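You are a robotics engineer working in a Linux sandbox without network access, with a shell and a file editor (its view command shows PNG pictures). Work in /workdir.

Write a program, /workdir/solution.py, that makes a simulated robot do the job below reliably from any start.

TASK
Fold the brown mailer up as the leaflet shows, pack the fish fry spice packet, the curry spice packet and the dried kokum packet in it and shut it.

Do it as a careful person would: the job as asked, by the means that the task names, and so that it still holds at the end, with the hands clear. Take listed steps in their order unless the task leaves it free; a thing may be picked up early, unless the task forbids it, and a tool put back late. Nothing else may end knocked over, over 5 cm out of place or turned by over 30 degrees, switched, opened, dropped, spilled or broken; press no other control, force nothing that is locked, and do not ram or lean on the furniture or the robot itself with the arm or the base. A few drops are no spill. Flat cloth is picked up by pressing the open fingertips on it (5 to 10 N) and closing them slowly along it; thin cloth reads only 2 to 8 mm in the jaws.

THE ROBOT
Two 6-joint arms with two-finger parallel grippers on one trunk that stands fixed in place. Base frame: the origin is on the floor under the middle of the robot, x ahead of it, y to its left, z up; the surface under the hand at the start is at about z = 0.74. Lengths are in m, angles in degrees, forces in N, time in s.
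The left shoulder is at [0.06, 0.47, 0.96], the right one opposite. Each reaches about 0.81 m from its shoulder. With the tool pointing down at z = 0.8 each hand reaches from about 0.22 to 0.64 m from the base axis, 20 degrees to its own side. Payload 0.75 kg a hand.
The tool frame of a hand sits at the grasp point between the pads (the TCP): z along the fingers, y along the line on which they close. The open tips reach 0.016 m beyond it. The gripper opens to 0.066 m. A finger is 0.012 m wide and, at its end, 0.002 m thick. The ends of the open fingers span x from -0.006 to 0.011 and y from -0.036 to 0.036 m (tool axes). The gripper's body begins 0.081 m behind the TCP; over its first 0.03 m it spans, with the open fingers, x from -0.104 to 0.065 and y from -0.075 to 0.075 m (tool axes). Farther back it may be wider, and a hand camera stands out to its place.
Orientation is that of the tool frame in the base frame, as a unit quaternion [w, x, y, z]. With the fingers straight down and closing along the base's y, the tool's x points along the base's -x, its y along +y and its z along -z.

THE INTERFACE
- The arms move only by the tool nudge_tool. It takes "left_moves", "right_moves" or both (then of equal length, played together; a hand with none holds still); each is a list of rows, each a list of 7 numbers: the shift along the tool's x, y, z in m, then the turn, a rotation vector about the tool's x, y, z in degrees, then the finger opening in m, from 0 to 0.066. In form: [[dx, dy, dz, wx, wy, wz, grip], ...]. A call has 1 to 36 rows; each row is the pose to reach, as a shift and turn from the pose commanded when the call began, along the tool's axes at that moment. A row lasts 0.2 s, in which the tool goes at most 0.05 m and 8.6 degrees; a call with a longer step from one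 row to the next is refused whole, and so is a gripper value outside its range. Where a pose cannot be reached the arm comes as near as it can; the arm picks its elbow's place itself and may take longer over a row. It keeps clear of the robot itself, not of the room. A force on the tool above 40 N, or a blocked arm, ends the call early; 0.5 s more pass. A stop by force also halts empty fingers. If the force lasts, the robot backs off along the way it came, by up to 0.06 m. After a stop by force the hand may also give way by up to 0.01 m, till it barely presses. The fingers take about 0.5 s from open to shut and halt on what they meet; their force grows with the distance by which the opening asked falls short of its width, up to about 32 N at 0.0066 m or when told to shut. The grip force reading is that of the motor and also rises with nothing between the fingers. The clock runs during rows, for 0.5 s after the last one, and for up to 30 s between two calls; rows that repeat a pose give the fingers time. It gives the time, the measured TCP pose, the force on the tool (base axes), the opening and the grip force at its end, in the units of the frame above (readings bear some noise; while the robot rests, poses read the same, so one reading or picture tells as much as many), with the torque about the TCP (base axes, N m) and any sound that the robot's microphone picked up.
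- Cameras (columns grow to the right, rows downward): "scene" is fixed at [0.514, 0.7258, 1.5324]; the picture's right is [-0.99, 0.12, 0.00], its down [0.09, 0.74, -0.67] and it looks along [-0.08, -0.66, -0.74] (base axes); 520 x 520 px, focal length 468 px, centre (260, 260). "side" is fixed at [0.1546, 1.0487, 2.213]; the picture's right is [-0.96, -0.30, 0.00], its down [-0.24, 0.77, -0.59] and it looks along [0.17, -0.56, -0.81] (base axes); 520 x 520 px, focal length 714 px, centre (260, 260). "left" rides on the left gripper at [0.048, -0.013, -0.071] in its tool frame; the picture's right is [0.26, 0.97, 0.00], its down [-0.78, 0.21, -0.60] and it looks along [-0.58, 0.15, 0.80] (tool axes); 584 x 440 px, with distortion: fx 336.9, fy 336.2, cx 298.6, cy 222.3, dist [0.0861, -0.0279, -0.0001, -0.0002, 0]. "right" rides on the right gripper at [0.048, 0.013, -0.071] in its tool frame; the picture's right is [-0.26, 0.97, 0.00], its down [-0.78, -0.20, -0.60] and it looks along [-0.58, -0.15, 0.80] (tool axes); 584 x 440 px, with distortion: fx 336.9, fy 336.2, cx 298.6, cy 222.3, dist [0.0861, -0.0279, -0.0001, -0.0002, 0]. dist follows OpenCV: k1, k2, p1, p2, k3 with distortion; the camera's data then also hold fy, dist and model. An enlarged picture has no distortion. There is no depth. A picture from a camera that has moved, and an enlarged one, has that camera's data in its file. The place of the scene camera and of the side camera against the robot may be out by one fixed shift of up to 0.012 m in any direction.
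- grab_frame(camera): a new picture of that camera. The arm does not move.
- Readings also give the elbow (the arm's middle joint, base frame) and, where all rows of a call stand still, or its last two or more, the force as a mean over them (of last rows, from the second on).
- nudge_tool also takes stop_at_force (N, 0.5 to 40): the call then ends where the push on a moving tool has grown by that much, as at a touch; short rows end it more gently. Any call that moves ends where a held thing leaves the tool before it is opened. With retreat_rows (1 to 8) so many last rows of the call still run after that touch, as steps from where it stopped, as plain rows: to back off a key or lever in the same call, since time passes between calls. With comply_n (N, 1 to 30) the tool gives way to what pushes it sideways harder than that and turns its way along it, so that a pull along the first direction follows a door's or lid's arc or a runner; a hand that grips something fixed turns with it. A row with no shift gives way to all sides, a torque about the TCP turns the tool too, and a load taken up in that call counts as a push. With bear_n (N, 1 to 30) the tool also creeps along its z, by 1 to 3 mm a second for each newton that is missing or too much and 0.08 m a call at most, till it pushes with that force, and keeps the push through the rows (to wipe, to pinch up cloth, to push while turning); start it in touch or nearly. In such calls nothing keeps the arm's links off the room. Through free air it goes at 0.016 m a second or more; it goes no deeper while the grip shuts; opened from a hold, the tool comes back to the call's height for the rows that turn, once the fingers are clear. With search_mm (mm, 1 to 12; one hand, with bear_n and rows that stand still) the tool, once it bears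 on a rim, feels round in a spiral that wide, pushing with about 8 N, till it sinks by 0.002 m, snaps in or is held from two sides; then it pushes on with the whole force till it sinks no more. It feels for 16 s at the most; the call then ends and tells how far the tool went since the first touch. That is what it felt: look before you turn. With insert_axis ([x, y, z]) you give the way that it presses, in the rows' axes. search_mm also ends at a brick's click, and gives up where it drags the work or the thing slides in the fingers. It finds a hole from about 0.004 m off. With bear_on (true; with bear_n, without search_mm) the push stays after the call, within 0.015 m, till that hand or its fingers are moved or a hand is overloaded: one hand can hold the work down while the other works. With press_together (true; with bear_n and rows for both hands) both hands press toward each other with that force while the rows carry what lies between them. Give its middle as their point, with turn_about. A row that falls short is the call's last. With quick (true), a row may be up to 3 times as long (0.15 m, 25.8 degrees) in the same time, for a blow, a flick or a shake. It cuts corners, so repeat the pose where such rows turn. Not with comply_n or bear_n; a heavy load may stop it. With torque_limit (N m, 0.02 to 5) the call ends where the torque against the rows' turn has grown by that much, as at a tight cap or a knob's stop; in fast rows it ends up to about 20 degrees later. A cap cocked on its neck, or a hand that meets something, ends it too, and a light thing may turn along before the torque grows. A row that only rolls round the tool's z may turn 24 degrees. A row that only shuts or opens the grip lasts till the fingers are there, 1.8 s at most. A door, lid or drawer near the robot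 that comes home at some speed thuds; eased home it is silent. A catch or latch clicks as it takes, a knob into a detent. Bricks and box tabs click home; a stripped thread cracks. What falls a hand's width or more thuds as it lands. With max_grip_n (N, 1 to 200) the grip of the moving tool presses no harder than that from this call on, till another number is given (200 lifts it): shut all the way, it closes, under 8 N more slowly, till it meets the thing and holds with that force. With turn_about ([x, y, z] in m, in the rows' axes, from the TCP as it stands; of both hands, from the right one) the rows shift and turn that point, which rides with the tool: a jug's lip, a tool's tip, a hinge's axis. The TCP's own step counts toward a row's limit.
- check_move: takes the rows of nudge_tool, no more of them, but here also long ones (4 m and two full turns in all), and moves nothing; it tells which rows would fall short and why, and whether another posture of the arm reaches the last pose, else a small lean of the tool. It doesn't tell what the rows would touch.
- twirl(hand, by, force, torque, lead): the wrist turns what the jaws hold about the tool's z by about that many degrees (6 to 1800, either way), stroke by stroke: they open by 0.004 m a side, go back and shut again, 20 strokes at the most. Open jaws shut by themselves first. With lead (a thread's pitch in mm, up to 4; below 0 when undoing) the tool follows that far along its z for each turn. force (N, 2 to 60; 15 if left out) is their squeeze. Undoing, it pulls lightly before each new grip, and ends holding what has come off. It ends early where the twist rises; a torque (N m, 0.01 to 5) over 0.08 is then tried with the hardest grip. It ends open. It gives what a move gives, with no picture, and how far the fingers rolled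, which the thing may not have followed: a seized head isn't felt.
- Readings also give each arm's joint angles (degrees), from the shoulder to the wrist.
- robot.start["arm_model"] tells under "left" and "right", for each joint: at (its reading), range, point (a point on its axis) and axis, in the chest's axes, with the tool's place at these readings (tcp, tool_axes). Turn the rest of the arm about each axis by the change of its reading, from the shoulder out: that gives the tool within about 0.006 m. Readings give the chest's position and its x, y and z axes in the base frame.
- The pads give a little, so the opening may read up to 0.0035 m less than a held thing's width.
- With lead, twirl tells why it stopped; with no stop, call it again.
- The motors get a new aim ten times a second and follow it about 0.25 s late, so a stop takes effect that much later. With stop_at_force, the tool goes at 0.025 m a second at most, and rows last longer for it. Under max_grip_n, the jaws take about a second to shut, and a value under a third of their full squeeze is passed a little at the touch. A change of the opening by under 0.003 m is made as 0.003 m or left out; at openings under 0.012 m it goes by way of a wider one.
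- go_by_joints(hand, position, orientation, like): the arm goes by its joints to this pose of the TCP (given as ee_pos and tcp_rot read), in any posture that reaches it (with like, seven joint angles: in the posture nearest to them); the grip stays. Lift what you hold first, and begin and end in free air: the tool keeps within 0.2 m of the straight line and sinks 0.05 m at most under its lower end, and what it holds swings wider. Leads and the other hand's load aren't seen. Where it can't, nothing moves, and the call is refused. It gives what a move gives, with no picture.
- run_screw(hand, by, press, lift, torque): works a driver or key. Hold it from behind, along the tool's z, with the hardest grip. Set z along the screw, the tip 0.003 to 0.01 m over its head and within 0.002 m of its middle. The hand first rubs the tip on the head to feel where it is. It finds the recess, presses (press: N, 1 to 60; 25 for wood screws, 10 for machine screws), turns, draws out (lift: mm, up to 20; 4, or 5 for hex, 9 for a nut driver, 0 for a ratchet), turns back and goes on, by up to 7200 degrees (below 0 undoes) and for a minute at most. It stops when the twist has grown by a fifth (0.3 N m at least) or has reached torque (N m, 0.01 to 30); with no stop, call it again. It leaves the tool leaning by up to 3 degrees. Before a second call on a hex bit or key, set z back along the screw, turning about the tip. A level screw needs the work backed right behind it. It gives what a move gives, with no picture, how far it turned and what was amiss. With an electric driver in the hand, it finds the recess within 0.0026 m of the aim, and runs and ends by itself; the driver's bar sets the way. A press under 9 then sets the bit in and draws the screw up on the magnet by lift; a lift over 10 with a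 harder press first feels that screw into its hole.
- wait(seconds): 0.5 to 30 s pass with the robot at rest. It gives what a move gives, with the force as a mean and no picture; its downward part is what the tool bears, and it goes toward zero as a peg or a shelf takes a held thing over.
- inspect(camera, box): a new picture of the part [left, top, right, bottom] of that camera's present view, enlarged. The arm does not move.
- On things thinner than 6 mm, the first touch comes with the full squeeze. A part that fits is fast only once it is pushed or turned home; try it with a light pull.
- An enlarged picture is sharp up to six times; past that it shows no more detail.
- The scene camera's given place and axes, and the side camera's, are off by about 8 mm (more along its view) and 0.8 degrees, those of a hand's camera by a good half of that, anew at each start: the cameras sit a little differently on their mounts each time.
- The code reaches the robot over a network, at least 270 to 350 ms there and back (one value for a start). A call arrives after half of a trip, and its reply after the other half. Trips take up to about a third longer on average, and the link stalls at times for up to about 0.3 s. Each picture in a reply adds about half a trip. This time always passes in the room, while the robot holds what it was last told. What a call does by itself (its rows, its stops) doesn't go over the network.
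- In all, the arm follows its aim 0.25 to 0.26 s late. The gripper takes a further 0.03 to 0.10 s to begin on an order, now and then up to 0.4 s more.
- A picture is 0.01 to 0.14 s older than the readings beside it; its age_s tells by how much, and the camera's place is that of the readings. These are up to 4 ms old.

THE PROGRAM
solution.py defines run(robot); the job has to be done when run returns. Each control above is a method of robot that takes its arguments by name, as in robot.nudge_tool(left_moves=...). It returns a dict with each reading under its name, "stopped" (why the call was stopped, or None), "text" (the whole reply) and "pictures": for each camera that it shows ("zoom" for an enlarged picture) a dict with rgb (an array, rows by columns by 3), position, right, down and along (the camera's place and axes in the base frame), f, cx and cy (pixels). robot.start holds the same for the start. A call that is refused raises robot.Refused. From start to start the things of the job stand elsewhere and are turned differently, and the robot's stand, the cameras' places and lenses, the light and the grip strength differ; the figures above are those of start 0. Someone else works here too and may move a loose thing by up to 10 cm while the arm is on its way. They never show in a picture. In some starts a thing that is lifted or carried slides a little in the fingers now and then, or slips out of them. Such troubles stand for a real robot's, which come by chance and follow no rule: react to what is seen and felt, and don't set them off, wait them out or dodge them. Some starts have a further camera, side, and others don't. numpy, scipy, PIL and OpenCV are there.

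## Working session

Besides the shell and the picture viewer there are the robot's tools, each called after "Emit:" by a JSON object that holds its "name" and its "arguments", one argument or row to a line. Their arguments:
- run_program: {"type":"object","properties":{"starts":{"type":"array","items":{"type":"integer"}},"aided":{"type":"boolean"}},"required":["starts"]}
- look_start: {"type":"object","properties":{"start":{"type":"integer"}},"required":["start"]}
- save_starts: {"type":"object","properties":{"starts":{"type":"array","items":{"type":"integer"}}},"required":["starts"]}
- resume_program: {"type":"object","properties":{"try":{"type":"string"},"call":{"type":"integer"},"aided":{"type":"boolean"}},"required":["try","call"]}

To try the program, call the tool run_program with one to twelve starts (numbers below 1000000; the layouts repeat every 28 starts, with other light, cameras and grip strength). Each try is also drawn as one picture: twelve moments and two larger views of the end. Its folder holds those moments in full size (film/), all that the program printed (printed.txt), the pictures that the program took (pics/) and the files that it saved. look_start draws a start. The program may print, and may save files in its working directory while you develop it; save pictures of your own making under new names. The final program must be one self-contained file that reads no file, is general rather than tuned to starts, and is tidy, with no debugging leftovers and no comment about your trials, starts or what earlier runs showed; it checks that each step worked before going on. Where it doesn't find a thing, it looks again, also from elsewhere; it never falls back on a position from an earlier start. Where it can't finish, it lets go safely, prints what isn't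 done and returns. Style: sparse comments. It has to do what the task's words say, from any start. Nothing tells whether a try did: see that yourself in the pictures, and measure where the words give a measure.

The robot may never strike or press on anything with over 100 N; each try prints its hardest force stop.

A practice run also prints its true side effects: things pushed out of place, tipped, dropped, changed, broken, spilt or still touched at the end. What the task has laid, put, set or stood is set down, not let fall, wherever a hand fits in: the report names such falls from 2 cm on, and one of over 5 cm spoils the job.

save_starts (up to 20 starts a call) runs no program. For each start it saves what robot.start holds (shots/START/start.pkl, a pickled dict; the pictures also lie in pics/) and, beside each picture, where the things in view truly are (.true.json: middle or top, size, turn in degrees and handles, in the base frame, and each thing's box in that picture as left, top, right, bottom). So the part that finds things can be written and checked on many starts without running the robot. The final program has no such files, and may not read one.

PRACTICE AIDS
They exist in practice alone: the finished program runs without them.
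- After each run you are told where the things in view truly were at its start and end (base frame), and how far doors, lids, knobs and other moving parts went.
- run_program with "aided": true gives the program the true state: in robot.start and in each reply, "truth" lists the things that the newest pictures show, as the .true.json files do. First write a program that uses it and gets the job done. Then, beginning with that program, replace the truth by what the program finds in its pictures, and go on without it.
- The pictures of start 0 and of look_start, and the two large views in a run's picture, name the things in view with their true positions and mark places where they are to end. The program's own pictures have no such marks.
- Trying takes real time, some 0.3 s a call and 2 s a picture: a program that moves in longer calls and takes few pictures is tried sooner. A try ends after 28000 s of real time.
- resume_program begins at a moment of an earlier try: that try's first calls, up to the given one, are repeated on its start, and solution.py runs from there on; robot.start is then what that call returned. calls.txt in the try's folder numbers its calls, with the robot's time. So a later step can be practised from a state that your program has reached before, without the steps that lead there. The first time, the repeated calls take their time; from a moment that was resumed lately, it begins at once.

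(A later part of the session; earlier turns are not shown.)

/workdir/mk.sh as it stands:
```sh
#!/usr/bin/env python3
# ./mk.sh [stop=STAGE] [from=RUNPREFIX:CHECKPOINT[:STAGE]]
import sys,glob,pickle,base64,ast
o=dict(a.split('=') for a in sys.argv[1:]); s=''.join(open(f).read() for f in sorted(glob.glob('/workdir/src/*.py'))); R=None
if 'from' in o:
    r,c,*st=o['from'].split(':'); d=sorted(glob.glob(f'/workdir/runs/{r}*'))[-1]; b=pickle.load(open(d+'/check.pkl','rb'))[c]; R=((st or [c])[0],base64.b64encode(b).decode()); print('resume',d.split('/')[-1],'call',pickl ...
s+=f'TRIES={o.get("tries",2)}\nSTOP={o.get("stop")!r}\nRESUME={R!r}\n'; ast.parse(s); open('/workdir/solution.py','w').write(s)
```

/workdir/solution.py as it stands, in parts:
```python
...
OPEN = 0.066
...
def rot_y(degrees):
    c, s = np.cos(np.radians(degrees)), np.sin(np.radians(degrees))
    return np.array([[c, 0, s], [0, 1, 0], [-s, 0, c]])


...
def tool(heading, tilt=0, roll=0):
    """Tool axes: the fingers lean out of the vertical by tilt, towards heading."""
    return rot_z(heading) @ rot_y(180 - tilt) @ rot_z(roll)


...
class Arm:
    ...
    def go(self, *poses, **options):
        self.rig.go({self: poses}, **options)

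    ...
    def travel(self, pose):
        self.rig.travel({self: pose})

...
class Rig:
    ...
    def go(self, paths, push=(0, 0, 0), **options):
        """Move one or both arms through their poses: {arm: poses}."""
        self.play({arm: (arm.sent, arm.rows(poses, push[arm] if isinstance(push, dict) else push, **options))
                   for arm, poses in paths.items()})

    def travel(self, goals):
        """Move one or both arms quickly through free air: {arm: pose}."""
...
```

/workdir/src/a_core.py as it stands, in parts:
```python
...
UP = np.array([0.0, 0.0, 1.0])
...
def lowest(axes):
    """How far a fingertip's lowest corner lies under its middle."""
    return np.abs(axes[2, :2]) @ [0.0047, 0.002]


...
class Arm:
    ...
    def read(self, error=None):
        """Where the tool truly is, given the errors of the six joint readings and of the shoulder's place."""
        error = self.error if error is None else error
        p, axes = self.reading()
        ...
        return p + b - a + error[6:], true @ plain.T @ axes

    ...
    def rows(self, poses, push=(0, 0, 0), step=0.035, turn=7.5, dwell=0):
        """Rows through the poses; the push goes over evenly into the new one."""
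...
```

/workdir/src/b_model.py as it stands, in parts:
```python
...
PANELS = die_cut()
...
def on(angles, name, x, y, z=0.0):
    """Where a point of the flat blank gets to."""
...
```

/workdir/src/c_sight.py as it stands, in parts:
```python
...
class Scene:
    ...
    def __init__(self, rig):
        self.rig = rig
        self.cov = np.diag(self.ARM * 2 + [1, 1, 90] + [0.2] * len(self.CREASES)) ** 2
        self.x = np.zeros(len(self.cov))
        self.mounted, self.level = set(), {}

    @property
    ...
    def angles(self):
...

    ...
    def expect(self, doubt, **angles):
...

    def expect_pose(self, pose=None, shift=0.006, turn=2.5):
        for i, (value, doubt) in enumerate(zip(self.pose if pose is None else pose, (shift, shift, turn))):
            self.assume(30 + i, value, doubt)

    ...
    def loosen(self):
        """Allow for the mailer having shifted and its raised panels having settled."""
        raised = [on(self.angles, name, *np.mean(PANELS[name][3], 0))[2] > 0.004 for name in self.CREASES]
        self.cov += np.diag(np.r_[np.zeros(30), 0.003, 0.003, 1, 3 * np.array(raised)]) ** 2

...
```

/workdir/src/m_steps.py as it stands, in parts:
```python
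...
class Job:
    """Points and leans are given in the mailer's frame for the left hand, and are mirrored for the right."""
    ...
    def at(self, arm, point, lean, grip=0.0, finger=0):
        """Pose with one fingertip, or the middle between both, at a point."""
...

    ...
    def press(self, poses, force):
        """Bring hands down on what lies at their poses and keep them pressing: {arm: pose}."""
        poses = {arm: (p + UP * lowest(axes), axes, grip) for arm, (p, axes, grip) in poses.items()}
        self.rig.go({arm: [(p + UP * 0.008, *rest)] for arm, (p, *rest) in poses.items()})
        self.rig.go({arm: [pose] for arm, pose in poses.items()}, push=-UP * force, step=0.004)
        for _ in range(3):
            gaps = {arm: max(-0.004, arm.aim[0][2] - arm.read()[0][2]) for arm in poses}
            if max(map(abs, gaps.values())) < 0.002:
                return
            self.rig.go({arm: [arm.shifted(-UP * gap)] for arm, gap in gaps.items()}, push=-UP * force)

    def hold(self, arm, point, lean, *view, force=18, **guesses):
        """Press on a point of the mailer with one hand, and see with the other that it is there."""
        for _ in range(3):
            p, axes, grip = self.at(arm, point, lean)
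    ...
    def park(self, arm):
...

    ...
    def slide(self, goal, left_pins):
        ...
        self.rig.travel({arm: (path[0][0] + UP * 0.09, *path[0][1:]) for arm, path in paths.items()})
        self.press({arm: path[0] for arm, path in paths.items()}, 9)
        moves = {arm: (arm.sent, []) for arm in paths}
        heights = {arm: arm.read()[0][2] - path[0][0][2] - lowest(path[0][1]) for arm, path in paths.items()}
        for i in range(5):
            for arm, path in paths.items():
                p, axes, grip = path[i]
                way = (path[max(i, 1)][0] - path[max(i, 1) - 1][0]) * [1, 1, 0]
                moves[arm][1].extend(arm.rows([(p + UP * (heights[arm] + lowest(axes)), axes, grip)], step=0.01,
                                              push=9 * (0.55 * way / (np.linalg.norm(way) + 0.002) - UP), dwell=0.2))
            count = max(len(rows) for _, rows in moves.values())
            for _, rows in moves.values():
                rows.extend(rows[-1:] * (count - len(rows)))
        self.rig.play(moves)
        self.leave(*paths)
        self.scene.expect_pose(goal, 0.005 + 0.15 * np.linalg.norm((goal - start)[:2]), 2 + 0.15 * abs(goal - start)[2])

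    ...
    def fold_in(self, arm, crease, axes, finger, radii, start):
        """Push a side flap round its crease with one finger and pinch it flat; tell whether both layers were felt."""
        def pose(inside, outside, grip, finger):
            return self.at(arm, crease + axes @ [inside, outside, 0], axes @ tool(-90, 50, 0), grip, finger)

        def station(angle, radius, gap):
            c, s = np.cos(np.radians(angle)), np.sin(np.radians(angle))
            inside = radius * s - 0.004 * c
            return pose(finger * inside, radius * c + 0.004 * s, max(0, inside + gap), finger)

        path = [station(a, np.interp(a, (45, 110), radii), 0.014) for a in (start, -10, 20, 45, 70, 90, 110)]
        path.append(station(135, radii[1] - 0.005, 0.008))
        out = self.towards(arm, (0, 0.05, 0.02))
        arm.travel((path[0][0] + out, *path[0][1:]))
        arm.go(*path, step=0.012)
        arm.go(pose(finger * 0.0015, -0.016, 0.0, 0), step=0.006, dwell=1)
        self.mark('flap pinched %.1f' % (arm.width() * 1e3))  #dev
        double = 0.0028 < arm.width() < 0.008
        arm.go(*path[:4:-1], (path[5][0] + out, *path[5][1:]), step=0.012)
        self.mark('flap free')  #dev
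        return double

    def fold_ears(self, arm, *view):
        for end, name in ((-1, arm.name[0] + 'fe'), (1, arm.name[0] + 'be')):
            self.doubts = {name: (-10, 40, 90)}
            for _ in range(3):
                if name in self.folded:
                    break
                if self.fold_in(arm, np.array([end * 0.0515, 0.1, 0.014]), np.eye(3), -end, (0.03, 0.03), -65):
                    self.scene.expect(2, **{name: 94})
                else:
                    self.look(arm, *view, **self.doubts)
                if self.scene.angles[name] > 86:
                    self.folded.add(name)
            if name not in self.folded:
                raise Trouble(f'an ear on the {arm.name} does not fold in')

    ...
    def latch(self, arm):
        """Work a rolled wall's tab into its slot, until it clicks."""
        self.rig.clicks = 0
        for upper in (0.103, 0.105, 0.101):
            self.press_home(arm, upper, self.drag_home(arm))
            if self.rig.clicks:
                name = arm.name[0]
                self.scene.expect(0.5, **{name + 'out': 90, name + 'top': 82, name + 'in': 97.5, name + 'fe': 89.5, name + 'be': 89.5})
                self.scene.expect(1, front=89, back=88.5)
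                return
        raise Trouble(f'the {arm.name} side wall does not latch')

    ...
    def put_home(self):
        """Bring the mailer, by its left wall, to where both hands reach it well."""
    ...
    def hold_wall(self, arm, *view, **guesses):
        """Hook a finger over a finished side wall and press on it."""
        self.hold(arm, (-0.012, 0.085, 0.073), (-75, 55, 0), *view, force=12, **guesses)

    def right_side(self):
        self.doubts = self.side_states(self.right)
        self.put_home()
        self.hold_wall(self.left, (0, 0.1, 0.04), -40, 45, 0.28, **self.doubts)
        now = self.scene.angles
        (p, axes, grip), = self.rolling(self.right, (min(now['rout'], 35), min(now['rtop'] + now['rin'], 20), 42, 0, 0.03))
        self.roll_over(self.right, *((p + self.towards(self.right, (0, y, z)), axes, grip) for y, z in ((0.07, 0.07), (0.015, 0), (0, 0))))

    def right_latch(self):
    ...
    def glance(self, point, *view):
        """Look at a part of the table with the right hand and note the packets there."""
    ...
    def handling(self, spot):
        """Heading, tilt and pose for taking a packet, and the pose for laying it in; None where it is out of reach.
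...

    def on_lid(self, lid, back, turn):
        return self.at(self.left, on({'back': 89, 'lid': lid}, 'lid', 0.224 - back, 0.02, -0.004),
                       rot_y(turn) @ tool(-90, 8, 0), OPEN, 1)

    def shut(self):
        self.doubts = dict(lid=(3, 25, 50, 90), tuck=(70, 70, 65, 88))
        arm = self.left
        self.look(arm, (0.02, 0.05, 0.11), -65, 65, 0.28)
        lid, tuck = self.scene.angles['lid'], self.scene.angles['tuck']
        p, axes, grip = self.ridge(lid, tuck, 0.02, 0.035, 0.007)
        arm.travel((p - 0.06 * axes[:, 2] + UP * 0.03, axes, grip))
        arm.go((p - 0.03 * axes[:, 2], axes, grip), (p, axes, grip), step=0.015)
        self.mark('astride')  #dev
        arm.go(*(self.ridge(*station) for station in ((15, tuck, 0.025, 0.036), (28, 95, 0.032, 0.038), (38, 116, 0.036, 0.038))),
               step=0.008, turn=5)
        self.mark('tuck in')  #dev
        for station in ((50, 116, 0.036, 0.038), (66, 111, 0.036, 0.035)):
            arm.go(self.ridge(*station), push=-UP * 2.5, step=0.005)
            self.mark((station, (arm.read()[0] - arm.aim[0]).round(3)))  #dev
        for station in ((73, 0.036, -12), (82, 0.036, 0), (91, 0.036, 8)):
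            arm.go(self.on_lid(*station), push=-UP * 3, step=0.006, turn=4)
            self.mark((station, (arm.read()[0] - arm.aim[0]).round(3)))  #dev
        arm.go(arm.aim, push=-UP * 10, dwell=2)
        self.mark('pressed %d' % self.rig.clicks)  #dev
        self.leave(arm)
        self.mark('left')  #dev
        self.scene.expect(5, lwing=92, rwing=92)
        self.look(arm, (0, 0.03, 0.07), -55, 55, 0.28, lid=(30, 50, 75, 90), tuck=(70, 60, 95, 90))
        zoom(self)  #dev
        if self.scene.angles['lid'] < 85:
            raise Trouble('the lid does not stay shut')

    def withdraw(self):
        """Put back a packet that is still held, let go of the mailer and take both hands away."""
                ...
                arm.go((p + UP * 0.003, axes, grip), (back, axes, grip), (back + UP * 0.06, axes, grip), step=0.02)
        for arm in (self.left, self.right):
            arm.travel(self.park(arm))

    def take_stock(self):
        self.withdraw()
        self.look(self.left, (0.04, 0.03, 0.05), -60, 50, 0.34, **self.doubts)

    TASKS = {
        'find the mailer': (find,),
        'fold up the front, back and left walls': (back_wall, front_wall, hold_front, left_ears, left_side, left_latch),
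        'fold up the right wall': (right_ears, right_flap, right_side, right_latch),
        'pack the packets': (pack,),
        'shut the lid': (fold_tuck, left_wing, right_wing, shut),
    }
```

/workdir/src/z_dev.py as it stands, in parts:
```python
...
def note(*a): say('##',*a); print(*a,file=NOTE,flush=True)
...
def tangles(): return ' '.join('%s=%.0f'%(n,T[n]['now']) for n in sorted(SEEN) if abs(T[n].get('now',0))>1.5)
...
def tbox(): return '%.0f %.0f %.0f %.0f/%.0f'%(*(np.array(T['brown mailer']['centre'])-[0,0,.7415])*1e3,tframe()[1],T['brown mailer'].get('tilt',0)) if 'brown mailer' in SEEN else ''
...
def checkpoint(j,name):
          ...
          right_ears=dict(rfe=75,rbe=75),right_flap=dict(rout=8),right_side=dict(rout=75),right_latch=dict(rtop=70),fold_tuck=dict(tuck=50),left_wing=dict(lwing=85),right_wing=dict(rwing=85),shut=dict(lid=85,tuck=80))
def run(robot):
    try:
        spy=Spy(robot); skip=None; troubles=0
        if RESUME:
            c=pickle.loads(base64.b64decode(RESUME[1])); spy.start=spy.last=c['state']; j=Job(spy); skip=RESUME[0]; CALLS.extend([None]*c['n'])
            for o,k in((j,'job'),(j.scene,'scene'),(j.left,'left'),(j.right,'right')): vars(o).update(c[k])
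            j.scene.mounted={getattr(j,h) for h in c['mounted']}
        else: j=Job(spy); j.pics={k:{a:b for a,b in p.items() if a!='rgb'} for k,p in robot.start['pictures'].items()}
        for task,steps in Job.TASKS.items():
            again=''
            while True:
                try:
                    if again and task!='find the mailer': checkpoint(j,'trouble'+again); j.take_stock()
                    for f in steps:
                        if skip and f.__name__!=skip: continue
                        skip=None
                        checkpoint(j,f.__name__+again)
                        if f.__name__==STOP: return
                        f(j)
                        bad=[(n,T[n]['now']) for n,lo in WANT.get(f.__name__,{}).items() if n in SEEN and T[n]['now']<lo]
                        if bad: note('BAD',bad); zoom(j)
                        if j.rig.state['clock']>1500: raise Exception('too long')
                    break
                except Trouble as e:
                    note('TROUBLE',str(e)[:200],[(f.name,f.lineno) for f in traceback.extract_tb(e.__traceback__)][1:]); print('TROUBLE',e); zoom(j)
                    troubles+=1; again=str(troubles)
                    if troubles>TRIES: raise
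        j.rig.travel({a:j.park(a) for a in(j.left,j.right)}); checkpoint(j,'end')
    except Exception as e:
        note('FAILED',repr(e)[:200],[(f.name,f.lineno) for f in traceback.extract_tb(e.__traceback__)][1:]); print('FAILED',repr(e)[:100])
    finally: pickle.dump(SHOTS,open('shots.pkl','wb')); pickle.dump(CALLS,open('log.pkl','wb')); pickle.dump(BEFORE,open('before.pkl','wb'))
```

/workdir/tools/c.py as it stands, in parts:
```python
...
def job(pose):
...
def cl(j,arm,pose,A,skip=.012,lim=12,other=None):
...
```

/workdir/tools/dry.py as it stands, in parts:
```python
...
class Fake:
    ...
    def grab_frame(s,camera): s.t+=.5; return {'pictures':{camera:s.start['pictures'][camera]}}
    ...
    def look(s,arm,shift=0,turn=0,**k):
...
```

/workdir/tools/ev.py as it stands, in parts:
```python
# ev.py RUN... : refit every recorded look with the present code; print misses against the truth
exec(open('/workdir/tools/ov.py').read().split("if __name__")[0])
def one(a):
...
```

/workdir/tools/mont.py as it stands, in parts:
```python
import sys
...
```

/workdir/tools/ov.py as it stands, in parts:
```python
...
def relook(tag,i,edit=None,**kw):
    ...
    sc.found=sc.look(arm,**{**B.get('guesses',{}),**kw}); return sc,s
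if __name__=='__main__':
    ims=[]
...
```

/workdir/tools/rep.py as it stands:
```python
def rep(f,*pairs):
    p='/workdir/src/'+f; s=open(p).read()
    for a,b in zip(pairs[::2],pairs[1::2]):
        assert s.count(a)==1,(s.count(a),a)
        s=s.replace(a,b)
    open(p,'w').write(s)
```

```bash
cd /workdir && python3 - <<'E'
exec(open('/workdir/tools/rep.py').read())
rep('m_steps.py', """                moves[arm][1].extend(arm.rows([(p + UP * (heights[arm] + lowest(axes)), axes, grip)], step=0.01,
                                              push=9""", """                height = heights[arm] + lowest(axes) - 0.0018 * min(i, 2)
                moves[arm][1].extend(arm.rows([(p + UP * height, axes, grip)], step=0.01,
                                              push=9""")
rep('m_steps.py', """            for _ in range(3):
                if name not in self.spots:
                    break
                guess = self.spots.pop(name)
                heading, tilt = (self.handling(guess) or (30, 20))[:2]
                spot, share = self.glance(guess[:3], heading, tilt + 27, 0.23)[name]
                if share > 0.68 and np.linalg.norm(spot[:2] - guess[:2]) < 0.03:
                    return self.spots.pop(name)
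""", """            for slant, least in ((27, 0.68), (12, 0.68), (40, 0.68), (27, 0.55)):
                if name not in self.spots:
                    break
                guess = self.spots[name]
                heading, tilt = (self.handling(guess) or (30, 20))[:2]
                spot, share = self.glance(guess[:3], heading, min(tilt + slant, 70), 0.23)[name]
                if share > least and np.linalg.norm(spot[:2] - guess[:2]) < 0.03:
                    del self.spots[name]
                    return spot
            self.spots.pop(name, None)
""")
rep('c_sight.py', "        self.mounted, self.level = set(), {}\n", "        self.mounted, self.level, self.locked = set(), {}, set()\n")
rep('c_sight.py', """        raised = [on(self.angles, name, *np.mean(PANELS[name][3], 0))[2] > 0.004 for name in self.CREASES]
""", """        raised = [name not in self.locked and on(self.angles, name, *np.mean(PANELS[name][3], 0))[2] > 0.004
                  for name in self.CREASES]
""")
rep('c_sight.py', """    def expect_pose(""", """    def lock(self, **angles):
        self.expect(0.7, **angles)
        self.locked.update(angles)

    def expect_pose(""")
rep('m_steps.py', """                name = arm.name[0]
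                self.scene.expect(0.5, **{name + 'out': 90, name + 'top': 82, name + 'in': 97.5, name + 'fe': 89.5, name + 'be': 89.5})
                self.scene.expect(1, front=89, back=88.5)
                return
""", """                angles = {'out': 89.7, 'top': 90, 'in': 89.5, 'fe': 89.5, 'be': 89.5}
                self.scene.lock(front=89.7, back=90, **{arm.name[0] + name: angle for name, angle in angles.items()})
                return
""")
E
for s in 25 11 3 4 8 10 2 6 9; do echo "== $s"; grep -E ">> " runs/072_start$s/notes.txt | awk '{printf "%s:%s ", $4, $2}'; echo; grep -E "pinched [0-9.]+ \||pressed up|BAD|REACH|jump" runs/072_start$s/notes.txt | sed -E 's/\|.*//; s/up \[.*click/c/' | tr '\n' ';' | sed 's/  */ /g; s/flap pinched/f/g; s/pressed c/P/g; s/pinched/p/g' ; echo; done
```

```text
== 25
find:0s back_wall:18s front_wall:156s hold_front:237s left_ears:246s left_side:281s left_latch:310s right_ears:341s right_flap:378s right_side:399s right_latch:433s pack:463s fold_tuck:576s left_wing:615s right_wing:630s shut:656s end:689s 
50 p 1.8 ;73 p 1.8 ;97 p 1.8 ;124 front p 2.3 ;129 f 3.1 ;133 f 0.0 ;139 f 3.4 ;163 P 1 ;181 f 3.6 ;185 f 3.9 ;220 P 1 ;299 p 1.8 ;309 f 3.9 ;319 f 3.9 ;
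== 11
find:0s back_wall:20s front_wall:143s hold_front:223s left_ears:232s left_side:252s left_latch:283s right_ears:318s right_flap:355s right_side:376s right_latch:408s pack:437s fold_tuck:527s left_wing:565s right_wing:581s shut:613s end:644s 
40 p 2.0 ;62 p 2.0 ;86 p 2.0 ;114 front p 2.3 ;119 f 3.5 ;123 f 3.5 ;147 P 0 ;149 P 1 ;167 f 3.5 ;171 f 3.9 ;206 P 1 ;273 p 2.0 ;283 f 5.1 ;298 f 5.1 ;
== 3
find:0s back_wall:19s front_wall:155s hold_front:266s left_ears:277s left_side:298s left_latch:330s right_ears:366s right_flap:403s right_side:425s right_latch:460s pack:490s fold_tuck:614s left_wing:654s right_wing:669s shut:696s end:729s 
47 p 2.2 ;69 p 2.0 ;101 p 2.0 ;135 front p 2.5 ;140 f 3.6 ;144 f 3.6 ;168 P 0 ;170 P 1 ;188 f 3.8 ;192 f 3.4 ;227 P 1 ;310 p 2.0 ;320 f 5.6 ;330 f 4.0 ;
== 4
find:0s back_wall:19s front_wall:162s hold_front:285s left_ears:295s left_side:330s left_latch:360s right_ears:394s right_flap:431s right_side:451s right_latch:485s pack:514s fold_tuck:603s left_wing:641s right_wing:657s shut:682s end:714s 
jump right False [-4. -9. 2.];41 p 2.0 ;77 p 2.0 ;jump right False [ 5. 1. 11.];118 p 2.0 ;152 front p 2.4 ;157 f 3.7 ;161 f 0.0 ;167 f 3.7 ;191 P 0 ;193 P 1 ;211 f 3.7 ;215 f 3.4 ;250 P 1 ;318 p 2.0 ;328 f 3.1 ;338 f 5.1 ;
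== 8
find:0s back_wall:21s front_wall:156s hold_front:236s left_ears:244s left_side:279s left_latch:308s right_ears:343s right_flap:396s right_side:417s right_latch:452s pack:481s fold_tuck:574s left_wing:612s right_wing:628s shut:661s end:693s 
48 p 1.8 ;70 p 1.8 ;94 p 1.8 ;121 front p 2.4 ;126 f 3.5 ;130 f 0.0 ;136 f 3.5 ;160 P 0 ;162 P 1 ;180 f 3.5 ;184 f 0.0 ;190 f 3.5 ;225 P 1 ;290 p 1.8 ;300 f 5.3 ;315 f 4.6 ;
== 10
find:0s back_wall:19s front_wall:135s hold_front:216s left_ears:224s left_side:244s left_latch:272s right_ears:302s right_flap:338s right_side:359s right_latch:393s pack:423s fold_tuck:507s left_wing:544s right_wing:559s shut:594s end:625s 
40 p 1.9 ;62 p 1.9 ;86 p 1.9 ;114 front p 2.4 ;119 f 3.2 ;123 f 3.0 ;147 P 1 ;165 f 3.8 ;169 f 3.5 ;204 P 1 ;270 p 1.9 ;280 f 4.9 ;295 f 3.5 ;
== 2
find:0s back_wall:20s front_wall:153s hold_front:232s left_ears:240s left_side:261s left_latch:290s right_ears:320s right_flap:372s right_side:394s right_latch:427s pack:456s fold_tuck:544s left_wing:583s right_wing:598s shut:623s trouble1:650s fold_tuck1:662s trouble2:680s fold_tuck2:696s 
41 p 1.9 ;71 p 1.9 ;95 p 1.9 ;122 front p 2.2 ;127 f 3.2 ;131 f 3.2 ;155 P 1 ;173 f 3.5 ;177 f 0.0 ;183 f 3.8 ;218 P 1 ;285 p 1.9 ;295 f 4.2 ;305 f 3.8 ;jump left True [-1. 1. 2.];jump right True [ 0. -1. 3.];
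== 6
find:0s back_wall:20s front_wall:156s hold_front:236s left_ears:245s left_side:267s left_latch:296s right_ears:388s right_flap:440s right_side:462s right_latch:497s pack:526s fold_tuck:615s left_wing:652s right_wing:668s shut:702s trouble1:728s fold_tuck1:742s trouble2:752s fold_tuck2:765s 
49 p 2.0 ;71 p 2.0 ;95 p 2.0 ;123 front p 2.6 ;128 f 3.6 ;132 f 3.0 ;156 P 0 ;158 P 0 ;170 P 0 ;172 P 0 ;184 P 1 ;202 f 4.0 ;206 f 0.0 ;212 f 4.0 ;248 P 1 ;314 p 2.0 ;324 f 5.0 ;340 f 5.6 ;jump left True [ 2. -2. 1.];jump right True [0. 3. 3.];
== 9
find:0s back_wall:20s front_wall:159s hold_front:241s left_ears:249s left_side:285s left_latch:315s right_ears:350s right_flap:387s right_side:408s right_latch:442s pack:472s trouble1:523s pack1:536s trouble2:587s pack2:600s 
47 p 1.7 ;53 REACH right row 1 (row 1: the arm would meet the robot's body; short by 0.011 m and 1.0 degrees);jump right True [ 2. -3. -8.];71 p 1.7 ;95 p 1.7 ;122 front p 2.5 ;127 f 3.4 ;131 f 0.0 ;137 f 3.4 ;161 P 0 ;163 P 1 ;181 f 3.6 ;185 f 3.4 ;220 P 1 ;
```

```bash
cd /workdir && ./mk.sh tries=2 && cat tools/v.py | head -30 && cat > /tmp/t1.py <<'E'
import sys; sys.argv=['x']
src=open('/workdir/tools/ov.py').read().split("if __name__")[0]; exec(src)
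for tag,i in [('072_start25',-1),('072_start11',-1),('072_start3',-1),('072_start4',-1),('072_start8',-1),('072_start10',-1),('072_start2',-5),('072_start6',-5)]:
    def edit(sc):
        sc.lock(front=89.7,back=90,**{s+k:v for s in 'lr' for k,v in {'out':89.7,'top':90,'in':89.5,'fe':89.5,'be':89.5}.items()})
    sc,s=relook(tag,i,edit,lid=(30,50,75,88,90,90),tuck=(70,60,95,68,90,90),lwing=(92,92,92,92,72,92))
    print(tag,s['n'],sc.scores,{k:round(sc.angles[k]) for k in('back','lid','tuck','lwing','rwing')})
E
python3 /tmp/t1.py 2>&1 | grep -v "^##"
```

```text
import sys,pickle,glob,time,json; sys.path.insert(0,'/workdir/tools')
for f in sorted(glob.glob('/workdir/src/[a-x]*.py')): exec(compile(open(f).read(),f,'exec'))
from PIL import Image
from mont import mont
np.set_printoptions(precision=4,suppress=True,linewidth=200)
def shots(tag): return pickle.load(open(sorted(glob.glob(f'/workdir/runs/{tag}*'))[-1]+'/shots.pkl','rb'))
def draw(pic,k=2):
    im=cv2.resize(pic.rgb,None,fx=k,fy=k); ends,nr,use,pl,odds,pred=pic.shown
    for e,n,u,p,o,d in zip(ends,nr,use,pl,odds,pred):
        if np.abs(e).max()>2000: continue
        hit=u and (np.abs(p-d)<2.5)[o>1].any(); a,b=((e+n*d+.5)*k).astype(int)
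        cv2.line(im,tuple(a),tuple(b),(0,255,0) if hit else (255,0,0) if u else (0,80,255),1)
    return Image.fromarray(im)
def truth(n):
    return {t['name']:t for f in glob.glob(f'/workdir/shots/{n}/pics/*.true.json') for t in json.load(open(f))['things']}
BEFORE=[]; SHOTS=[]
def note(*a): pass
Scene.report=lambda s,a:None
class Replay:
    def __init__(s,state): s.start=state; s.shot=None
    def grab_frame(s,camera): return {'pictures':{camera:s.shot}}
072_start25 337 ['23', '65', '71', '52', '70', '65', 'm8', 'm50', 'm56', 'm64', 'm43', 'm45'] {'back': 92, 'lid': 91, 'tuck': 96, 'lwing': 97, 'rwing': 92}
072_start11 316 ['-5', '37', '56', '56', '66', '62', 'm-22', 'm23', 'm42', 'm42', 'm41', 'm43'] {'back': 92, 'lid': 91, 'tuck': 90, 'lwing': 77, 'rwing': 92}
072_start3 348 ['-6', '40', '60', '58', '55', '58', 'm-21', 'm23', 'm39', 'm34', 'm50', 'm41'] {'back': 91, 'lid': 90, 'tuck': 97, 'lwing': 101, 'rwing': 92}
072_start4 356 ['40', '44', '56', '45', '53', '58', 'm14', 'm32', 'm63', 'm32', 'm35', 'm46'] {'back': 91, 'lid': 92, 'tuck': 84, 'lwing': 87, 'rwing': 92}
072_start8 333 ['22', '54', '56', '57', '63', '55', 'm-9', 'm34', 'm46', 'm59', 'm28', 'm29'] {'back': 91, 'lid': 92, 'tuck': 90, 'lwing': 77, 'rwing': 92}
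072_start10 313 ['15', '66', '55', '53', '74', '47', 'm-1', 'm43', 'm58', 'm38', 'm46', 'm47'] {'back': 92, 'lid': 92, 'tuck': 84, 'lwing': 77, 'rwing': 92}
072_start2 296 ['32', '25', '35', '37', '39', '36', 'm-47', 'm-50', 'm-18', 'm-24', 'm-19', 'm-19'] {'back': 90, 'lid': 83, 'tuck': 77, 'lwing': 77, 'rwing': -21}
072_start6 358 ['20', '75', '73', '64', '69', '73', 'm9', 'm54', 'm77', 'm53', 'm63', 'm55'] {'back': 92, 'lid': 90, 'tuck': 85, 'lwing': 100, 'rwing': 92}
```

```bash
cd /workdir && cat > tools/moved.py <<'E'
import sys,glob,pickle,numpy as np
for tag in sys.argv[1:]:
  for d in sorted(glob.glob('/workdir/runs/'+tag+'*')):
    try: C=pickle.load(open(d+'/log.pkl','rb'))
    except Exception: continue
    P={}; out=[]
    for i,c in enumerate(C):
        for t in (c or {}).get('truth') or []:
            n=t['name']
            if 'packet' in n or n=='brown mailer' or 'tray' in n:
                p=np.array(t['centre'])
                if n in P and np.linalg.norm(p-P[n][0])>.02:
                    hands=[np.array(x[h+'_ee_pos']) for x in C[max(0,P[n][1]-1):i+1] if x and 'left_ee_pos' in x for h in('left','right')]
                    dist=min(np.linalg.norm(h-P[n][0]) for h in hands) if hands else 9; low=min(h[2] for h in hands) if hands else 9
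                    if (dist>.06 if n!='brown mailer' else low>.83): out.append('%s %d→%d %.0fmm'%(n[:5],P[n][1]+1,i+1,np.linalg.norm(p-P[n][0])*1e3))
                P[n]=(p,i)
    if out: print(d[-12:],out)
E
python3 tools/moved.py 06 07
```

```text
/061_start23 ['curry 229→230 59mm']
s/072_start3 ['curry 256→257 31mm', 'curry 257→258 61mm']
s/072_start6 ['brown 327→328 21mm', 'fish  327→328 21mm', 'curry 327→328 20mm', 'dried 327→328 21mm']
s/072_start8 ['brown 303→304 22mm', 'fish  303→304 21mm', 'curry 303→304 20mm', 'dried 303→304 21mm']
```

```bash
cd /workdir && sed -n '/>> pack/,/>> fold_tuck/p' runs/072_start3/notes.txt | grep -v "^[0-9]* look" | cut -c1-130; awk '$1+0>=254 && $1+0<=264' runs/072_start3/log.txt | grep -v '##' | cut -c1-150; awk '$1+0>=301 && $1+0<=305' runs/072_start8/log.txt | cut -c1-230;  sed -n '/>> right_wing/,/>> shut/p' runs/072_start8/notes.txt | cut -c1-200
```

```text
232 490s >> pack
glance fish 0.95 3 0 2 1 curr 0.94 -1 1 7 1 drie 0.94 -1 3 5 0
glance fish 0.96 3 1 1 0 curr 0.80 3 1 1 1 drie 0.40 44 21 -45 -43
243 down [-1.6 -2.  -3.4] | 326 112 0 2/0 lbe=90 lfe=90 lin=85 lout=90 ltop=95 lwing=-3 rbe=90 rout=90 rtop=94 rwing=-10
244 gripped 55.3 | 326 112 0 2/0 lbe=90 lfe=90 lin=85 lout=90 ltop=95 lwing=-3 rbe=90 rout=90 rtop=94 rwing=-10
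249 laid [-2.7  1.3  2.5] w 55.4 | 326 112 -1 2/0 back=90 front=90 lbe=90 lfe=90 lid=-32 lin=86 lout=90 ltop=95 rfe=90 rin=86 rtop
inside fish fry 0.9633673100306555 -1 -0 2 1 in box [-2.  4. 11.] yaw 90 tilt 0
glance curr 0.96 3 -0 4 1 drie 0.97 5 4 0 1
260 down [-0.7 -1.2 -1.2] | 326 111 -1 3/0 front=89 lbe=90 lfe=90 lid=-32 lin=86 lout=90 ltop=93 lwing=-3 rwing=-10
261 gripped 0.0 | 326 111 -1 3/0 front=89 lbe=90 lfe=90 lid=-32 lin=86 lout=90 ltop=93 lwing=-3 rwing=-10
inside curry 0  in box [  79. -385.   12.] yaw 84 tilt 0
glance curr 0.95 3 0 -0 1 drie 0.93 -2 3 5 1
glance curr 0.96 2 -1 4 1 drie 0.36 56 58 -44 -45
273 down [-0.5 -0.7 -0.3] | 326 111 -1 3/0 lbe=90 lfe=90 lin=86 lout=90 ltop=93 lwing=-3 rbe=90 rout=90 rtop=93 rwing=-10
274 gripped 55.3 | 326 111 -1 3/0 lbe=90 lfe=90 lin=86 lout=90 ltop=93 lwing=-3 rbe=90 rout=90 rtop=93 rwing=-10
279 laid [-2.4 -0.7 -1.5] w 55.3 | 326 111 -1 3/0 back=89 front=89 lfe=90 lid=-32 lin=86 ltop=93 rbe=90 rfe=90 rin=86 rout=90 rtop
inside curry 0.9558605000820034 -2 -4 8 0 in box [-1.  0. 27.] yaw 91 tilt 0
glance drie 0.95 3 2 3 1
290 down [-0.8 -0.5 -0.9] | 326 111 -1 3/0 back=89 front=89 lbe=90 lfe=90 lid=-32 lin=87 lout=90 ltop=92 lwing=-3
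291 gripped 55.3 | 326 111 -1 3/0 back=89 front=89 lbe=90 lfe=90 lid=-32 lin=87 lout=90 ltop=92 lwing=-3
296 laid [-2.1  0.9  4.8] w 55.3 | 326 111 -1 3/0 back=89 front=89 lfe=90 lid=-32 lin=87 ltop=92 rbe=90 rfe=90 rin=86 rout=90 rtop
inside dried kokum 0.9599413208843753 -1 -2 5 1 in box [-3.  0. 43.] yaw 90 tilt 0
301 614s >> fold_tuck
254 531s r [ 271 -162  961] [-2  5  2] F [2 3 1] w65.9  | 326 111 -1 3/0 lfe=90 lin=86 lout=90 ltop=93 lwing=-3 rbe=90 rfe=90 rin=86 rout=90 rtop=93 r
255 533s r [ 485 -397  857] [ 2 -2  4] F [-4  0  0] w65.9  | 326 111 -1 3/0 back=89 front=89 lbe=90 lfe=90 lid=-32 lin=86 lout=90 ltop=93 lwing=-3
257 536s r [ 505 -345  821] [-2  2  4] F [-2  0  2] w65.9  | 326 111 -1 3/0 front=89 lbe=90 lfe=90 lid=-32 lin=86 lout=90 ltop=93 lwing=-3 rwing=-10
258 537s r [ 508 -335  789] [-1 -1  2] F [-3 -1  1] w65.9  | 326 111 -1 3/0 front=89 lbe=90 lfe=90 lid=-32 lin=86 lout=90 ltop=93 lwing=-3 rwing=-10
259 539s r [ 507 -334  786] [-2  0 -1] F [ 3  1 -2] w65.9  | 326 111 -1 3/0 front=89 lbe=90 lfe=90 lid=-32 lin=86 lout=90 ltop=93 lwing=-3 rwing=-10
260 541s r [ 511 -328  772] [1 0 1] F [-2 -1  2] w65.9  | 326 111 -1 3/0 front=89 lbe=90 lfe=90 lid=-32 lin=86 lout=90 ltop=93 lwing=-3 rwing=-10
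261 544s r [ 512 -327  771] [2 0 1] F [-2  0  1] w0.0  | 326 111 -1 3/0 front=89 lbe=90 lfe=90 lid=-32 lin=86 lout=90 ltop=93 lwing=-3 rwing=-10
262 546s r [ 512 -327  771] [2 0 1] F [ 0 -1  1] w65.7  | 326 111 -1 3/0 front=89 lbe=90 lfe=90 lid=-32 lin=86 lout=90 ltop=93 lwing=-3 rwing=-10
263 548s r [ 509 -328  836] [-1  0  1] F [ 0  0 -2] w65.7  | 326 111 -1 3/0 front=89 lbe=90 lfe=90 lid=-32 lin=86 lout=90 ltop=93 lwing=-3 rwing=-10
264 550s r [289  16 925] [-7  0 -1] F [-3 -5 -1] w65.7  | 326 111 -1 3/0 back=89 front=89 lid=-32 ltop=93 rbe=90 rfe=90 rin=86 rout=90 rtop=93 rwing=-
301 627s l [352 270 891] [-1  2 -1] F [ 2 -2 -1] w55.3  | 320 115 -1 3/0 back=90 front=90 lid=2 ltop=92 lwing=93 rbe=90 rfe=90 rin=84 rout=90 rtop=95 rwing=-9
302 628s r [322  13 859] [ 1  1 -1] F [ 0  0 -2] w0.0  | 320 114 -1 3/0 lbe=90 lid=2 ltop=92 lwing=93 rbe=90 rfe=90 rin=85 rout=90 rtop=95 rwing=-9 tuck=74
303 630s l [308 206 913] [ 0  1 -1] F [ 2  0 -1] w0.0  | 320 114 -1 3/0 front=90 lid=2 ltop=92 lwing=93 rbe=90 rfe=90 rin=85 rout=90 rtop=95 rwing=-9 tuck=74
304 631s l [305 203 838] [-3 -2  1] F [0 0 4] w0.0  | 342 113 -1 -2/0 lfe=90 lin=88 lout=90 ltop=91 lwing=92 rfe=90 rin=85 rout=90 rtop=94 rwing=-9 tuck=74
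305 632s l [306 207 829] [-2  2  0] F [-3  3 20] w0.0  | 344 113 -1 -3/0 lbe=90 lfe=90 lin=88 lout=90 ltop=91 lwing=91 rfe=90 rin=85 rout=90 rtop=94 rwing=-9
302 628s >> right_wing
307 look r 70/m110 9 -6 0.7 front=92(91) back=91(91) lid=8(7) tuck=71(74) lfe=90(90)? lbe=101(90) lout=90(90) ltop=93(91)? lin=93(88)? lwing=92(91) rfe=88? rbe=100? rout=93 rtop=71? rin=103? rwing=-3(
hold off [-37.   2.   4.]
312 look r 110/m92 10 -6 -0.1 front=91(90) back=90(90) lid=7(5) tuck=71(74) lfe=92(90)? lbe=101(90) lout=88(90) ltop=92(95)? lin=91(86)? lwing=92(93)? rfe=85? rbe=100? rout=93 rtop=69? rin=104? rwing=
hold off [-4.  2.  3.]
315 flap pinched 4.6 | 344 113 -1 -4/0 lbe=90 lfe=90 lid=10 lin=86 lout=90 ltop=95 lwing=93 rbe=90 rin=86 rtop=93 rwing=172
316 flap free | 344 113 -1 -4/0 back=91 front=90 lbe=90 lfe=90 lid=8 lin=86 lout=90 ltop=95 lwing=93 rtop=93 rwing=93
319 661s >> shut
```

```bash
cd /workdir && cat tools/c.py && grep -n "def hold_wall" -A3 old/src_069/m_steps.py; cat > /tmp/t2.py <<'E'
exec(open('/workdir/tools/c.py').read())
j=job((0.33,0.11,2))
A=dict(front=90,back=90,lid=2,tuck=73,lwing=93,rwing=-9,lout=90,ltop=90,lin=90,rout=90,rtop=90,rin=90,lfe=90,lbe=90,rfe=90,rbe=90)
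for pt,lean in (((-0.012,0.085,0.073),(-75,55,0)),((-0.03,0.085,0.073),(-75,55,0)),((-0.03,0.085,0.073),(-65,55,0)),((-0.034,0.085,0.073),(-62,55,0))):
    for dz in (0.008,0.03,0.06,0.09):
        p,a,g=j.at(j.left,pt,lean); print(pt,lean,dz,cl(j,j.left,(p+UP*dz,a,g),A))
E
python3 /tmp/t2.py
```

```text
# clearances of designed poses, in the mailer's frame
exec(open('/workdir/tools/v.py').read())
import model as Mo, b as Bb
from scipy.spatial import cKDTree
def job(pose):
    j=Job(Replay(pickle.load(open('/workdir/shots/0/start.pkl','rb')))); j.scene.x[30:33]=pose; return j
def local(j,pose): R=rot_z(-j.scene.pose[2]); return R@(pose[0]-j.place([0,0,0])),R@pose[1],pose[2]
def cl(j,arm,pose,A,skip=.012,lim=12,other=None):
    p,R,w=local(j,pose); d=Mo.clear(p,R,w,A,arm.name,skip); q=arm.solve(*pose[:2]); X=pose[0]+Mo.cloud(w,arm.name)[0]@pose[1].T
    d['plat']=np.maximum(X[:,0]-.175,X[:,2]-.83).min()
    if other: o=j.left if arm is j.right else j.right; d['hand']=cKDTree(other[0]+Mo.cloud(other[2],o.name)[0]@other[1].T).query(X)[0].min()-.005
    return ' '.join('%s=%.0f'%(n,v*1e3) for n,v in d.items() if v*1e3<lim)+' | '+('NO IK' if q is None else ' '.join('%.0f'%x for x in q[2:]))
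528:    def hold_wall(self, arm, *view):
529-        self.hold(arm, (-0.012, 0.093, 0.072), (-75, 55, 0), *view, force=12)
530-
531-    def right_side(self):
(-0.012, 0.085, 0.073) (-75, 55, 0) 0.008 lout=8 ltop=6 lin=8 lwing=6 | 146 123 44 -162
(-0.012, 0.085, 0.073) (-75, 55, 0) 0.03 lwing=-1 | 147 118 41 -155
(-0.012, 0.085, 0.073) (-75, 55, 0) 0.06 lwing=2 | 146 109 38 -144
(-0.012, 0.085, 0.073) (-75, 55, 0) 0.09 tuck=7 | 144 99 36 -131
(-0.03, 0.085, 0.073) (-75, 55, 0) 0.008 front=12 lfe=10 lout=8 ltop=6 lin=8 | 150 127 44 -165
(-0.03, 0.085, 0.073) (-75, 55, 0) 0.03 lwing=11 | 150 122 41 -157
(-0.03, 0.085, 0.073) (-75, 55, 0) 0.06 lwing=12 | 149 113 37 -146
(-0.03, 0.085, 0.073) (-75, 55, 0) 0.09  | 147 102 35 -132
(-0.03, 0.085, 0.073) (-65, 55, 0) 0.008 front=11 lfe=10 lout=8 ltop=6 lin=8 | 153 149 43 -171
(-0.03, 0.085, 0.073) (-65, 55, 0) 0.03  | 153 144 38 -166
(-0.03, 0.085, 0.073) (-65, 55, 0) 0.06 lwing=12 | 152 136 31 -156
(-0.03, 0.085, 0.073) (-65, 55, 0) 0.09  | 151 123 25 -141
(-0.034, 0.085, 0.073) (-62, 55, 0) 0.008 front=9 lfe=10 lout=8 ltop=6 lin=8 | NO IK
(-0.034, 0.085, 0.073) (-62, 55, 0) 0.03  | 154 153 37 -169
(-0.034, 0.085, 0.073) (-62, 55, 0) 0.06  | 154 146 29 -161
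(-0.034, 0.085, 0.073) (-62, 55, 0) 0.09  | 152 133 22 -147
```

```bash
cd /workdir && for s in 8 4 2; do sed -n '/>> left_ears/,/>> left_side/p;/>> right_ears/,/>> right_flap/p' runs/072_start$s/notes.txt | grep -B1 -A3 "pinched 0.0" | sed -E 's/ (lid|tuck|[lr]wing|ltop|lin|lout|rtop|rin)=[^ ]*//g' | cut -c1-150; echo; done; awk '$1+0>=128 && $1+0<=131' runs/072_start8/log.txt | cut -c1-170
```

```text
127 flap free | 386 236 0 -7/0 back=76 front=89 lbe=-22 lfe=94 rbe=-19
130 flap pinched 0.0 | 390 233 0 -9/0 back=74 front=89 lbe=-24 lfe=93 rbe=-19
131 flap free | 392 232 0 -10/0 front=89 lbe=-18 lfe=94 rbe=-17
133 look l 134/121/118/m134/m121/m119 10 -5 -0.3 front=90(89) back=72(70) lfe=96(94) lbe=-18 rbe=-18(-17)
136 flap pinched 3.5 | 391 231 0 -10/0 back=88 front=90 lbe=172 lfe=93 rbe=-17
--
181 flap free | 369 246 -1 -2/0 front=90 lbe=90 lfe=90 rfe=94
184 flap pinched 0.0 | 367 248 -1 -3/0 front=90 lbe=90 lfe=90 rbe=44 rfe=94
185 flap free | 357 245 -1 -8/0 front=90 lbe=90 lfe=90 rbe=31
187 look r 135/146/133/m135/m147/m134 9 -5 -0.5 front=84(90) back=91(90) lfe=96(90)? lbe=87(90)? rfe=93(94) rbe=31
190 flap pinched 3.5 | 362 246 0 -6/0 back=90 lbe=90 lfe=90 rbe=172 rfe=94

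158 flap free | 383 235 0 -6/0 back=75 front=89 lbe=-18 lfe=93 rbe=-17
161 flap pinched 0.0 | 387 231 0 -9/0 back=69 front=89 lbe=-17 lfe=93
162 flap free | 389 229 0 -10/0 front=88 lbe=-16 lfe=93 rbe=-16
164 look l 113/57/43/m148/m144/m133 5 -2 0.3 front=89(88) back=71(69) lfe=94(93) lbe=-15 rfe=3(-1) rbe=-17(-16)
167 flap pinched 3.7 | 388 229 0 -10/0 back=87 front=90 lbe=172 lfe=93 rbe=-16

174 flap free | 374 243 -1 -2/0 front=90 lbe=90 lfe=90 rfe=93
177 flap pinched 0.0 | 371 244 -1 -3/0 back=90 lbe=90 lfe=90 rbe=44 rfe=93
178 flap free | 362 243 -1 -8/0 front=90 lbe=90 lfe=90 rbe=34
180 look r 139/148/128/m125/m136/m114 6 1 0.1 front=91(90) back=91(90) lfe=90(90)? lbe=89(90)? rfe=96(93) rbe=36
183 flap pinched 3.8 | 367 243 0 -5/0 back=90 lbe=90 lfe=90 rbe=172 rfe=93

128 257s l [489 394 785] [-1 -1 -1] F [-3 -1  2] w0.0  | 386 236 0 -7/0 front=89 lbe=-22 lfe=94 lwing=-4 rbe=-19
129 261s l [447 325 767] [-1  0  1] F [ 0  0 -1] w28.3  | 390 233 0 -9/0 back=74 front=89 lbe=-24 lfe=93 lwing=-4 rbe=-19
130 263s l [453 324 768] [1 0 1] F [-2 -1  2] w0.0  | 390 233 0 -9/0 back=74 front=89 lbe=-24 lfe=93 lwing=-4 rbe=-19
131 265s l [453 394 788] [1 1 1] F [-1  1 -2] w43.7  | 392 232 0 -10/0 front=89 lbe=-18 lfe=94 lwing=-4 rbe=-17
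```

```bash
cd /workdir && python3 - <<'E'
exec(open('/workdir/tools/rep.py').read())
rep('m_steps.py', """                if self.fold_in(arm, np.array([end * 0.0515, 0.1, 0.014]), np.eye(3), -end, (0.03, 0.03), -65):
                    self.scene.expect(2, **{name: 94})
                else:
                    self.look(arm, *view, **self.doubts)
                if self.scene.angles[name] > 86:
                    self.folded.add(name)
""", """                felt = self.fold_in(arm, np.array([end * 0.0515, 0.1, 0.014]), np.eye(3), -end, (0.03, 0.03), -65)
                self.look(arm, *view, **({name: (94,)} if felt else self.doubts))
                if felt or self.scene.angles[name] > 86:
                    self.folded.add(name)
""")
rep('m_steps.py', """        self.hold(arm, (-0.012, 0.085, 0.073), (-75, 55, 0), *view, force=12, **guesses)
""", """        ahead = -0.027 if arm.name[0] + 'wing' in self.folded else -0.012
        self.hold(arm, (ahead, 0.085, 0.073), (-75, 55, 0), *view, force=12, **guesses)
""")
rep('m_steps.py', """        self.put_home()
        for _ in range(4):
            lid, tuck = self.scene.angles['lid'], self.scene.angles['tuck']
            if tuck > 55 and -8 < lid < 15:
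                return
""", """        if self.scene.angles['lid'] < 15:
            self.put_home()
        for _ in range(4):
            lid, tuck = self.scene.angles['lid'], self.scene.angles['tuck']
            if tuck > 55 and (-8 < lid < 15 or lid > 60):
                return
""")
rep('m_steps.py', """    def shut(self):
        self.doubts = dict(lid=(3, 25, 50, 90), tuck=(70, 70, 65, 88))
        arm = self.left
        self.look(arm, (0.02, 0.05, 0.11), -65, 65, 0.28)
        lid, tuck = self.scene.angles['lid'], self.scene.angles['tuck']
""", """    def lower_lid(self):
        \"\"\"Bring the lid down with the tuck flap held well in, so that it passes behind the front wall.\"\"\"
        arm, lid, tuck = self.left, self.scene.angles['lid'], self.scene.angles['tuck']
""")
rep('m_steps.py', """        for station in ((73, 0.036, -12), (82, 0.036, 0), (91, 0.036, 8)):
            arm.go(self.on_lid(*station), push=-UP * 3, step=0.006, turn=4)
""", """
    def shut(self):
        arm, self.doubts = self.left, dict(lid=(3, 25, 50, 75, 90), tuck=(70, 70, 65, 95, 88))
        self.look(arm, (0.02, 0.05, 0.11), -65, 65, 0.28)
        if self.scene.angles['lid'] < 60:
            self.lower_lid()
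        else:
            p, axes, grip = self.on_lid(73, -12)
            arm.travel((p + UP * 0.05, axes, grip))
        for station in ((73, -12), (82, 0), (91, 8)):
            arm.go(self.on_lid(*station), push=-UP * 3, step=0.006, turn=4)
""")
rep('m_steps.py', """    def on_lid(self, lid, back, turn):
        return self.at(self.left, on({'back': 89, 'lid': lid}, 'lid', 0.224 - back, 0.02, -0.004),
                       rot_y(turn) @ tool(-90, 8, 0), OPEN, 1)
""", """    def on_lid(self, lid, turn):
        return self.at(self.left, on({'back': 89, 'lid': lid}, 'lid', 0.188, 0.02, -0.004), rot_y(turn) @ tool(-90, 8, 0), OPEN, 1)
""")
rep('m_steps.py', "        if self.scene.angles['lid'] < 85:", "        if self.scene.angles['back'] + self.scene.angles['lid'] < 175:")
rep('m_steps.py', """    TASKS = {
""", """    def carry_out(self, steps, tries=4):
        \"\"\"Go through steps; after trouble, let go, see how things stand and go through them again.\"\"\"
        for tried in range(tries):
            try:
                if tried:
                    self.take_stock()
                for step in steps:
                    step(self)
                return
            except Trouble:
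                if tried == tries - 1:
                    raise

    TASKS = {
""")
open('src/n_run.py','w').write('''

def run(robot):
    job, tasks = Job(robot), list(Job.TASKS)
    try:
        while tasks:
            job.carry_out(Job.TASKS[tasks[0]])
            tasks.pop(0)
    except Exception as trouble:
        print(f'Not done: {"; ".join(tasks)}. Reason: {trouble}.')
    for _ in range(3):
        try:
            return job.withdraw()
        except Trouble as trouble:
            print(f'The hands are not clear yet: {trouble}.')
''')
rep('z_dev.py', "        j.rig.travel({a:j.park(a) for a in(j.left,j.right)}); checkpoint(j,'end')", "        j.withdraw(); checkpoint(j,'end'); j.rig.robot.grab_frame(camera='scene'); note('END',tbox(),tangles())")
s=open('mk.sh').read()
s=s.replace("o=dict(","""if sys.argv[1:]==['final']:
    import re
    s=''.join(l for f in sorted(glob.glob('/workdir/src/[a-x]*.py')) for l in open(f) if not l.rstrip().endswith('#dev'))
    s=re.sub(r'\\n\\n\\n(    def )',r'\\n\\n\\1',s); ast.parse(s)
    assert not re.search(r'\\b(note|say|zoom|mark|BEFORE|SHOTS|terr)\\b|self\\.m\\(',s),re.findall(r'.*\\b(?:note|say|zoom|mark|BEFORE|SHOTS|terr)\\b.*',s)
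    open('/workdir/solution.py','w').write(s); print(s.count('\\n'),'lines'); sys.exit()
o=dict(""")
open('mk.sh','w').write(s)
E
./mk.sh final && python3 -m pyflakes solution.py; ./mk.sh tries=2 && python3 tools/dry.py 0 12 9
```

```text
0 268 calls 605 s  25x LEAN right 3.5 -4.0 [0.35 0.01 0.82]
12 268 calls 609 s  25x LEAN right 3.5 -4.0 [0.35 0.01 0.82]
9 268 calls 613 s  25x LEAN right 3.5 -4.0 [0.35 0.01 0.82]Traceback (most recent call last):
  File "/workdir/./mk.sh", line 8, in <module>
    assert not re.search(r'\b(note|say|zoom|mark|BEFORE|SHOTS|terr)\b|self\.m\(',s),re.findall(r'.*\b(?:note|say|zoom|mark|BEFORE|SHOTS|terr)\b.*',s)
           ^^^^^^^^^^^^^^^^^^^^^^^^^^^^^^^^^^^^^^^^^^^^^^^^^^^^^^^^^^^^^^^^^^^^^^^^
AssertionError: ['        """Look at a part of the table with the right hand and note the packets there."""']
```

```bash
cd /workdir && sed -i 's/and note the packets there/and remember the packets there/' src/m_steps.py && ./mk.sh final && (python3 -m pyflakes solution.py; true) && ./mk.sh tries=3 && cp -r src old/src_073 && cat > sm <<'E'
#!/usr/bin/env python3
# ./sm RUNPREFIX: one summary per start
import sys,glob,re
for d in sorted(glob.glob('/workdir/runs/'+sys.argv[1]+'*')):
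    L=open(d+'/notes.txt').read().splitlines(); st=[(l.split()[-1],int(l.split()[1][:-1])) for l in L if '>>' in l]
    U=dict(find=21,back_wall=140,front_wall=85,hold_front=11,left_ears=30,left_side=33,left_latch=38,right_ears=46,right_flap=23,right_side=36,right_latch=32,pack=95,fold_tuck=41,left_wing=17,right_wing=28,shut=38)
    slow=['%s:%d'%(a,u-t) for (a,t),(_,u) in zip(st,st[1:]) if u-t>U.get(a,0)+8]
    print(d.split('/')[-1],st[-1],*slow)
    for l in L:
        if re.match('TROUBLE|FAILED|BAD',l): print('    ',l[:170])
E
chmod +x sm
```

```text
1596 lines
python3.13: No module named pyflakes
```

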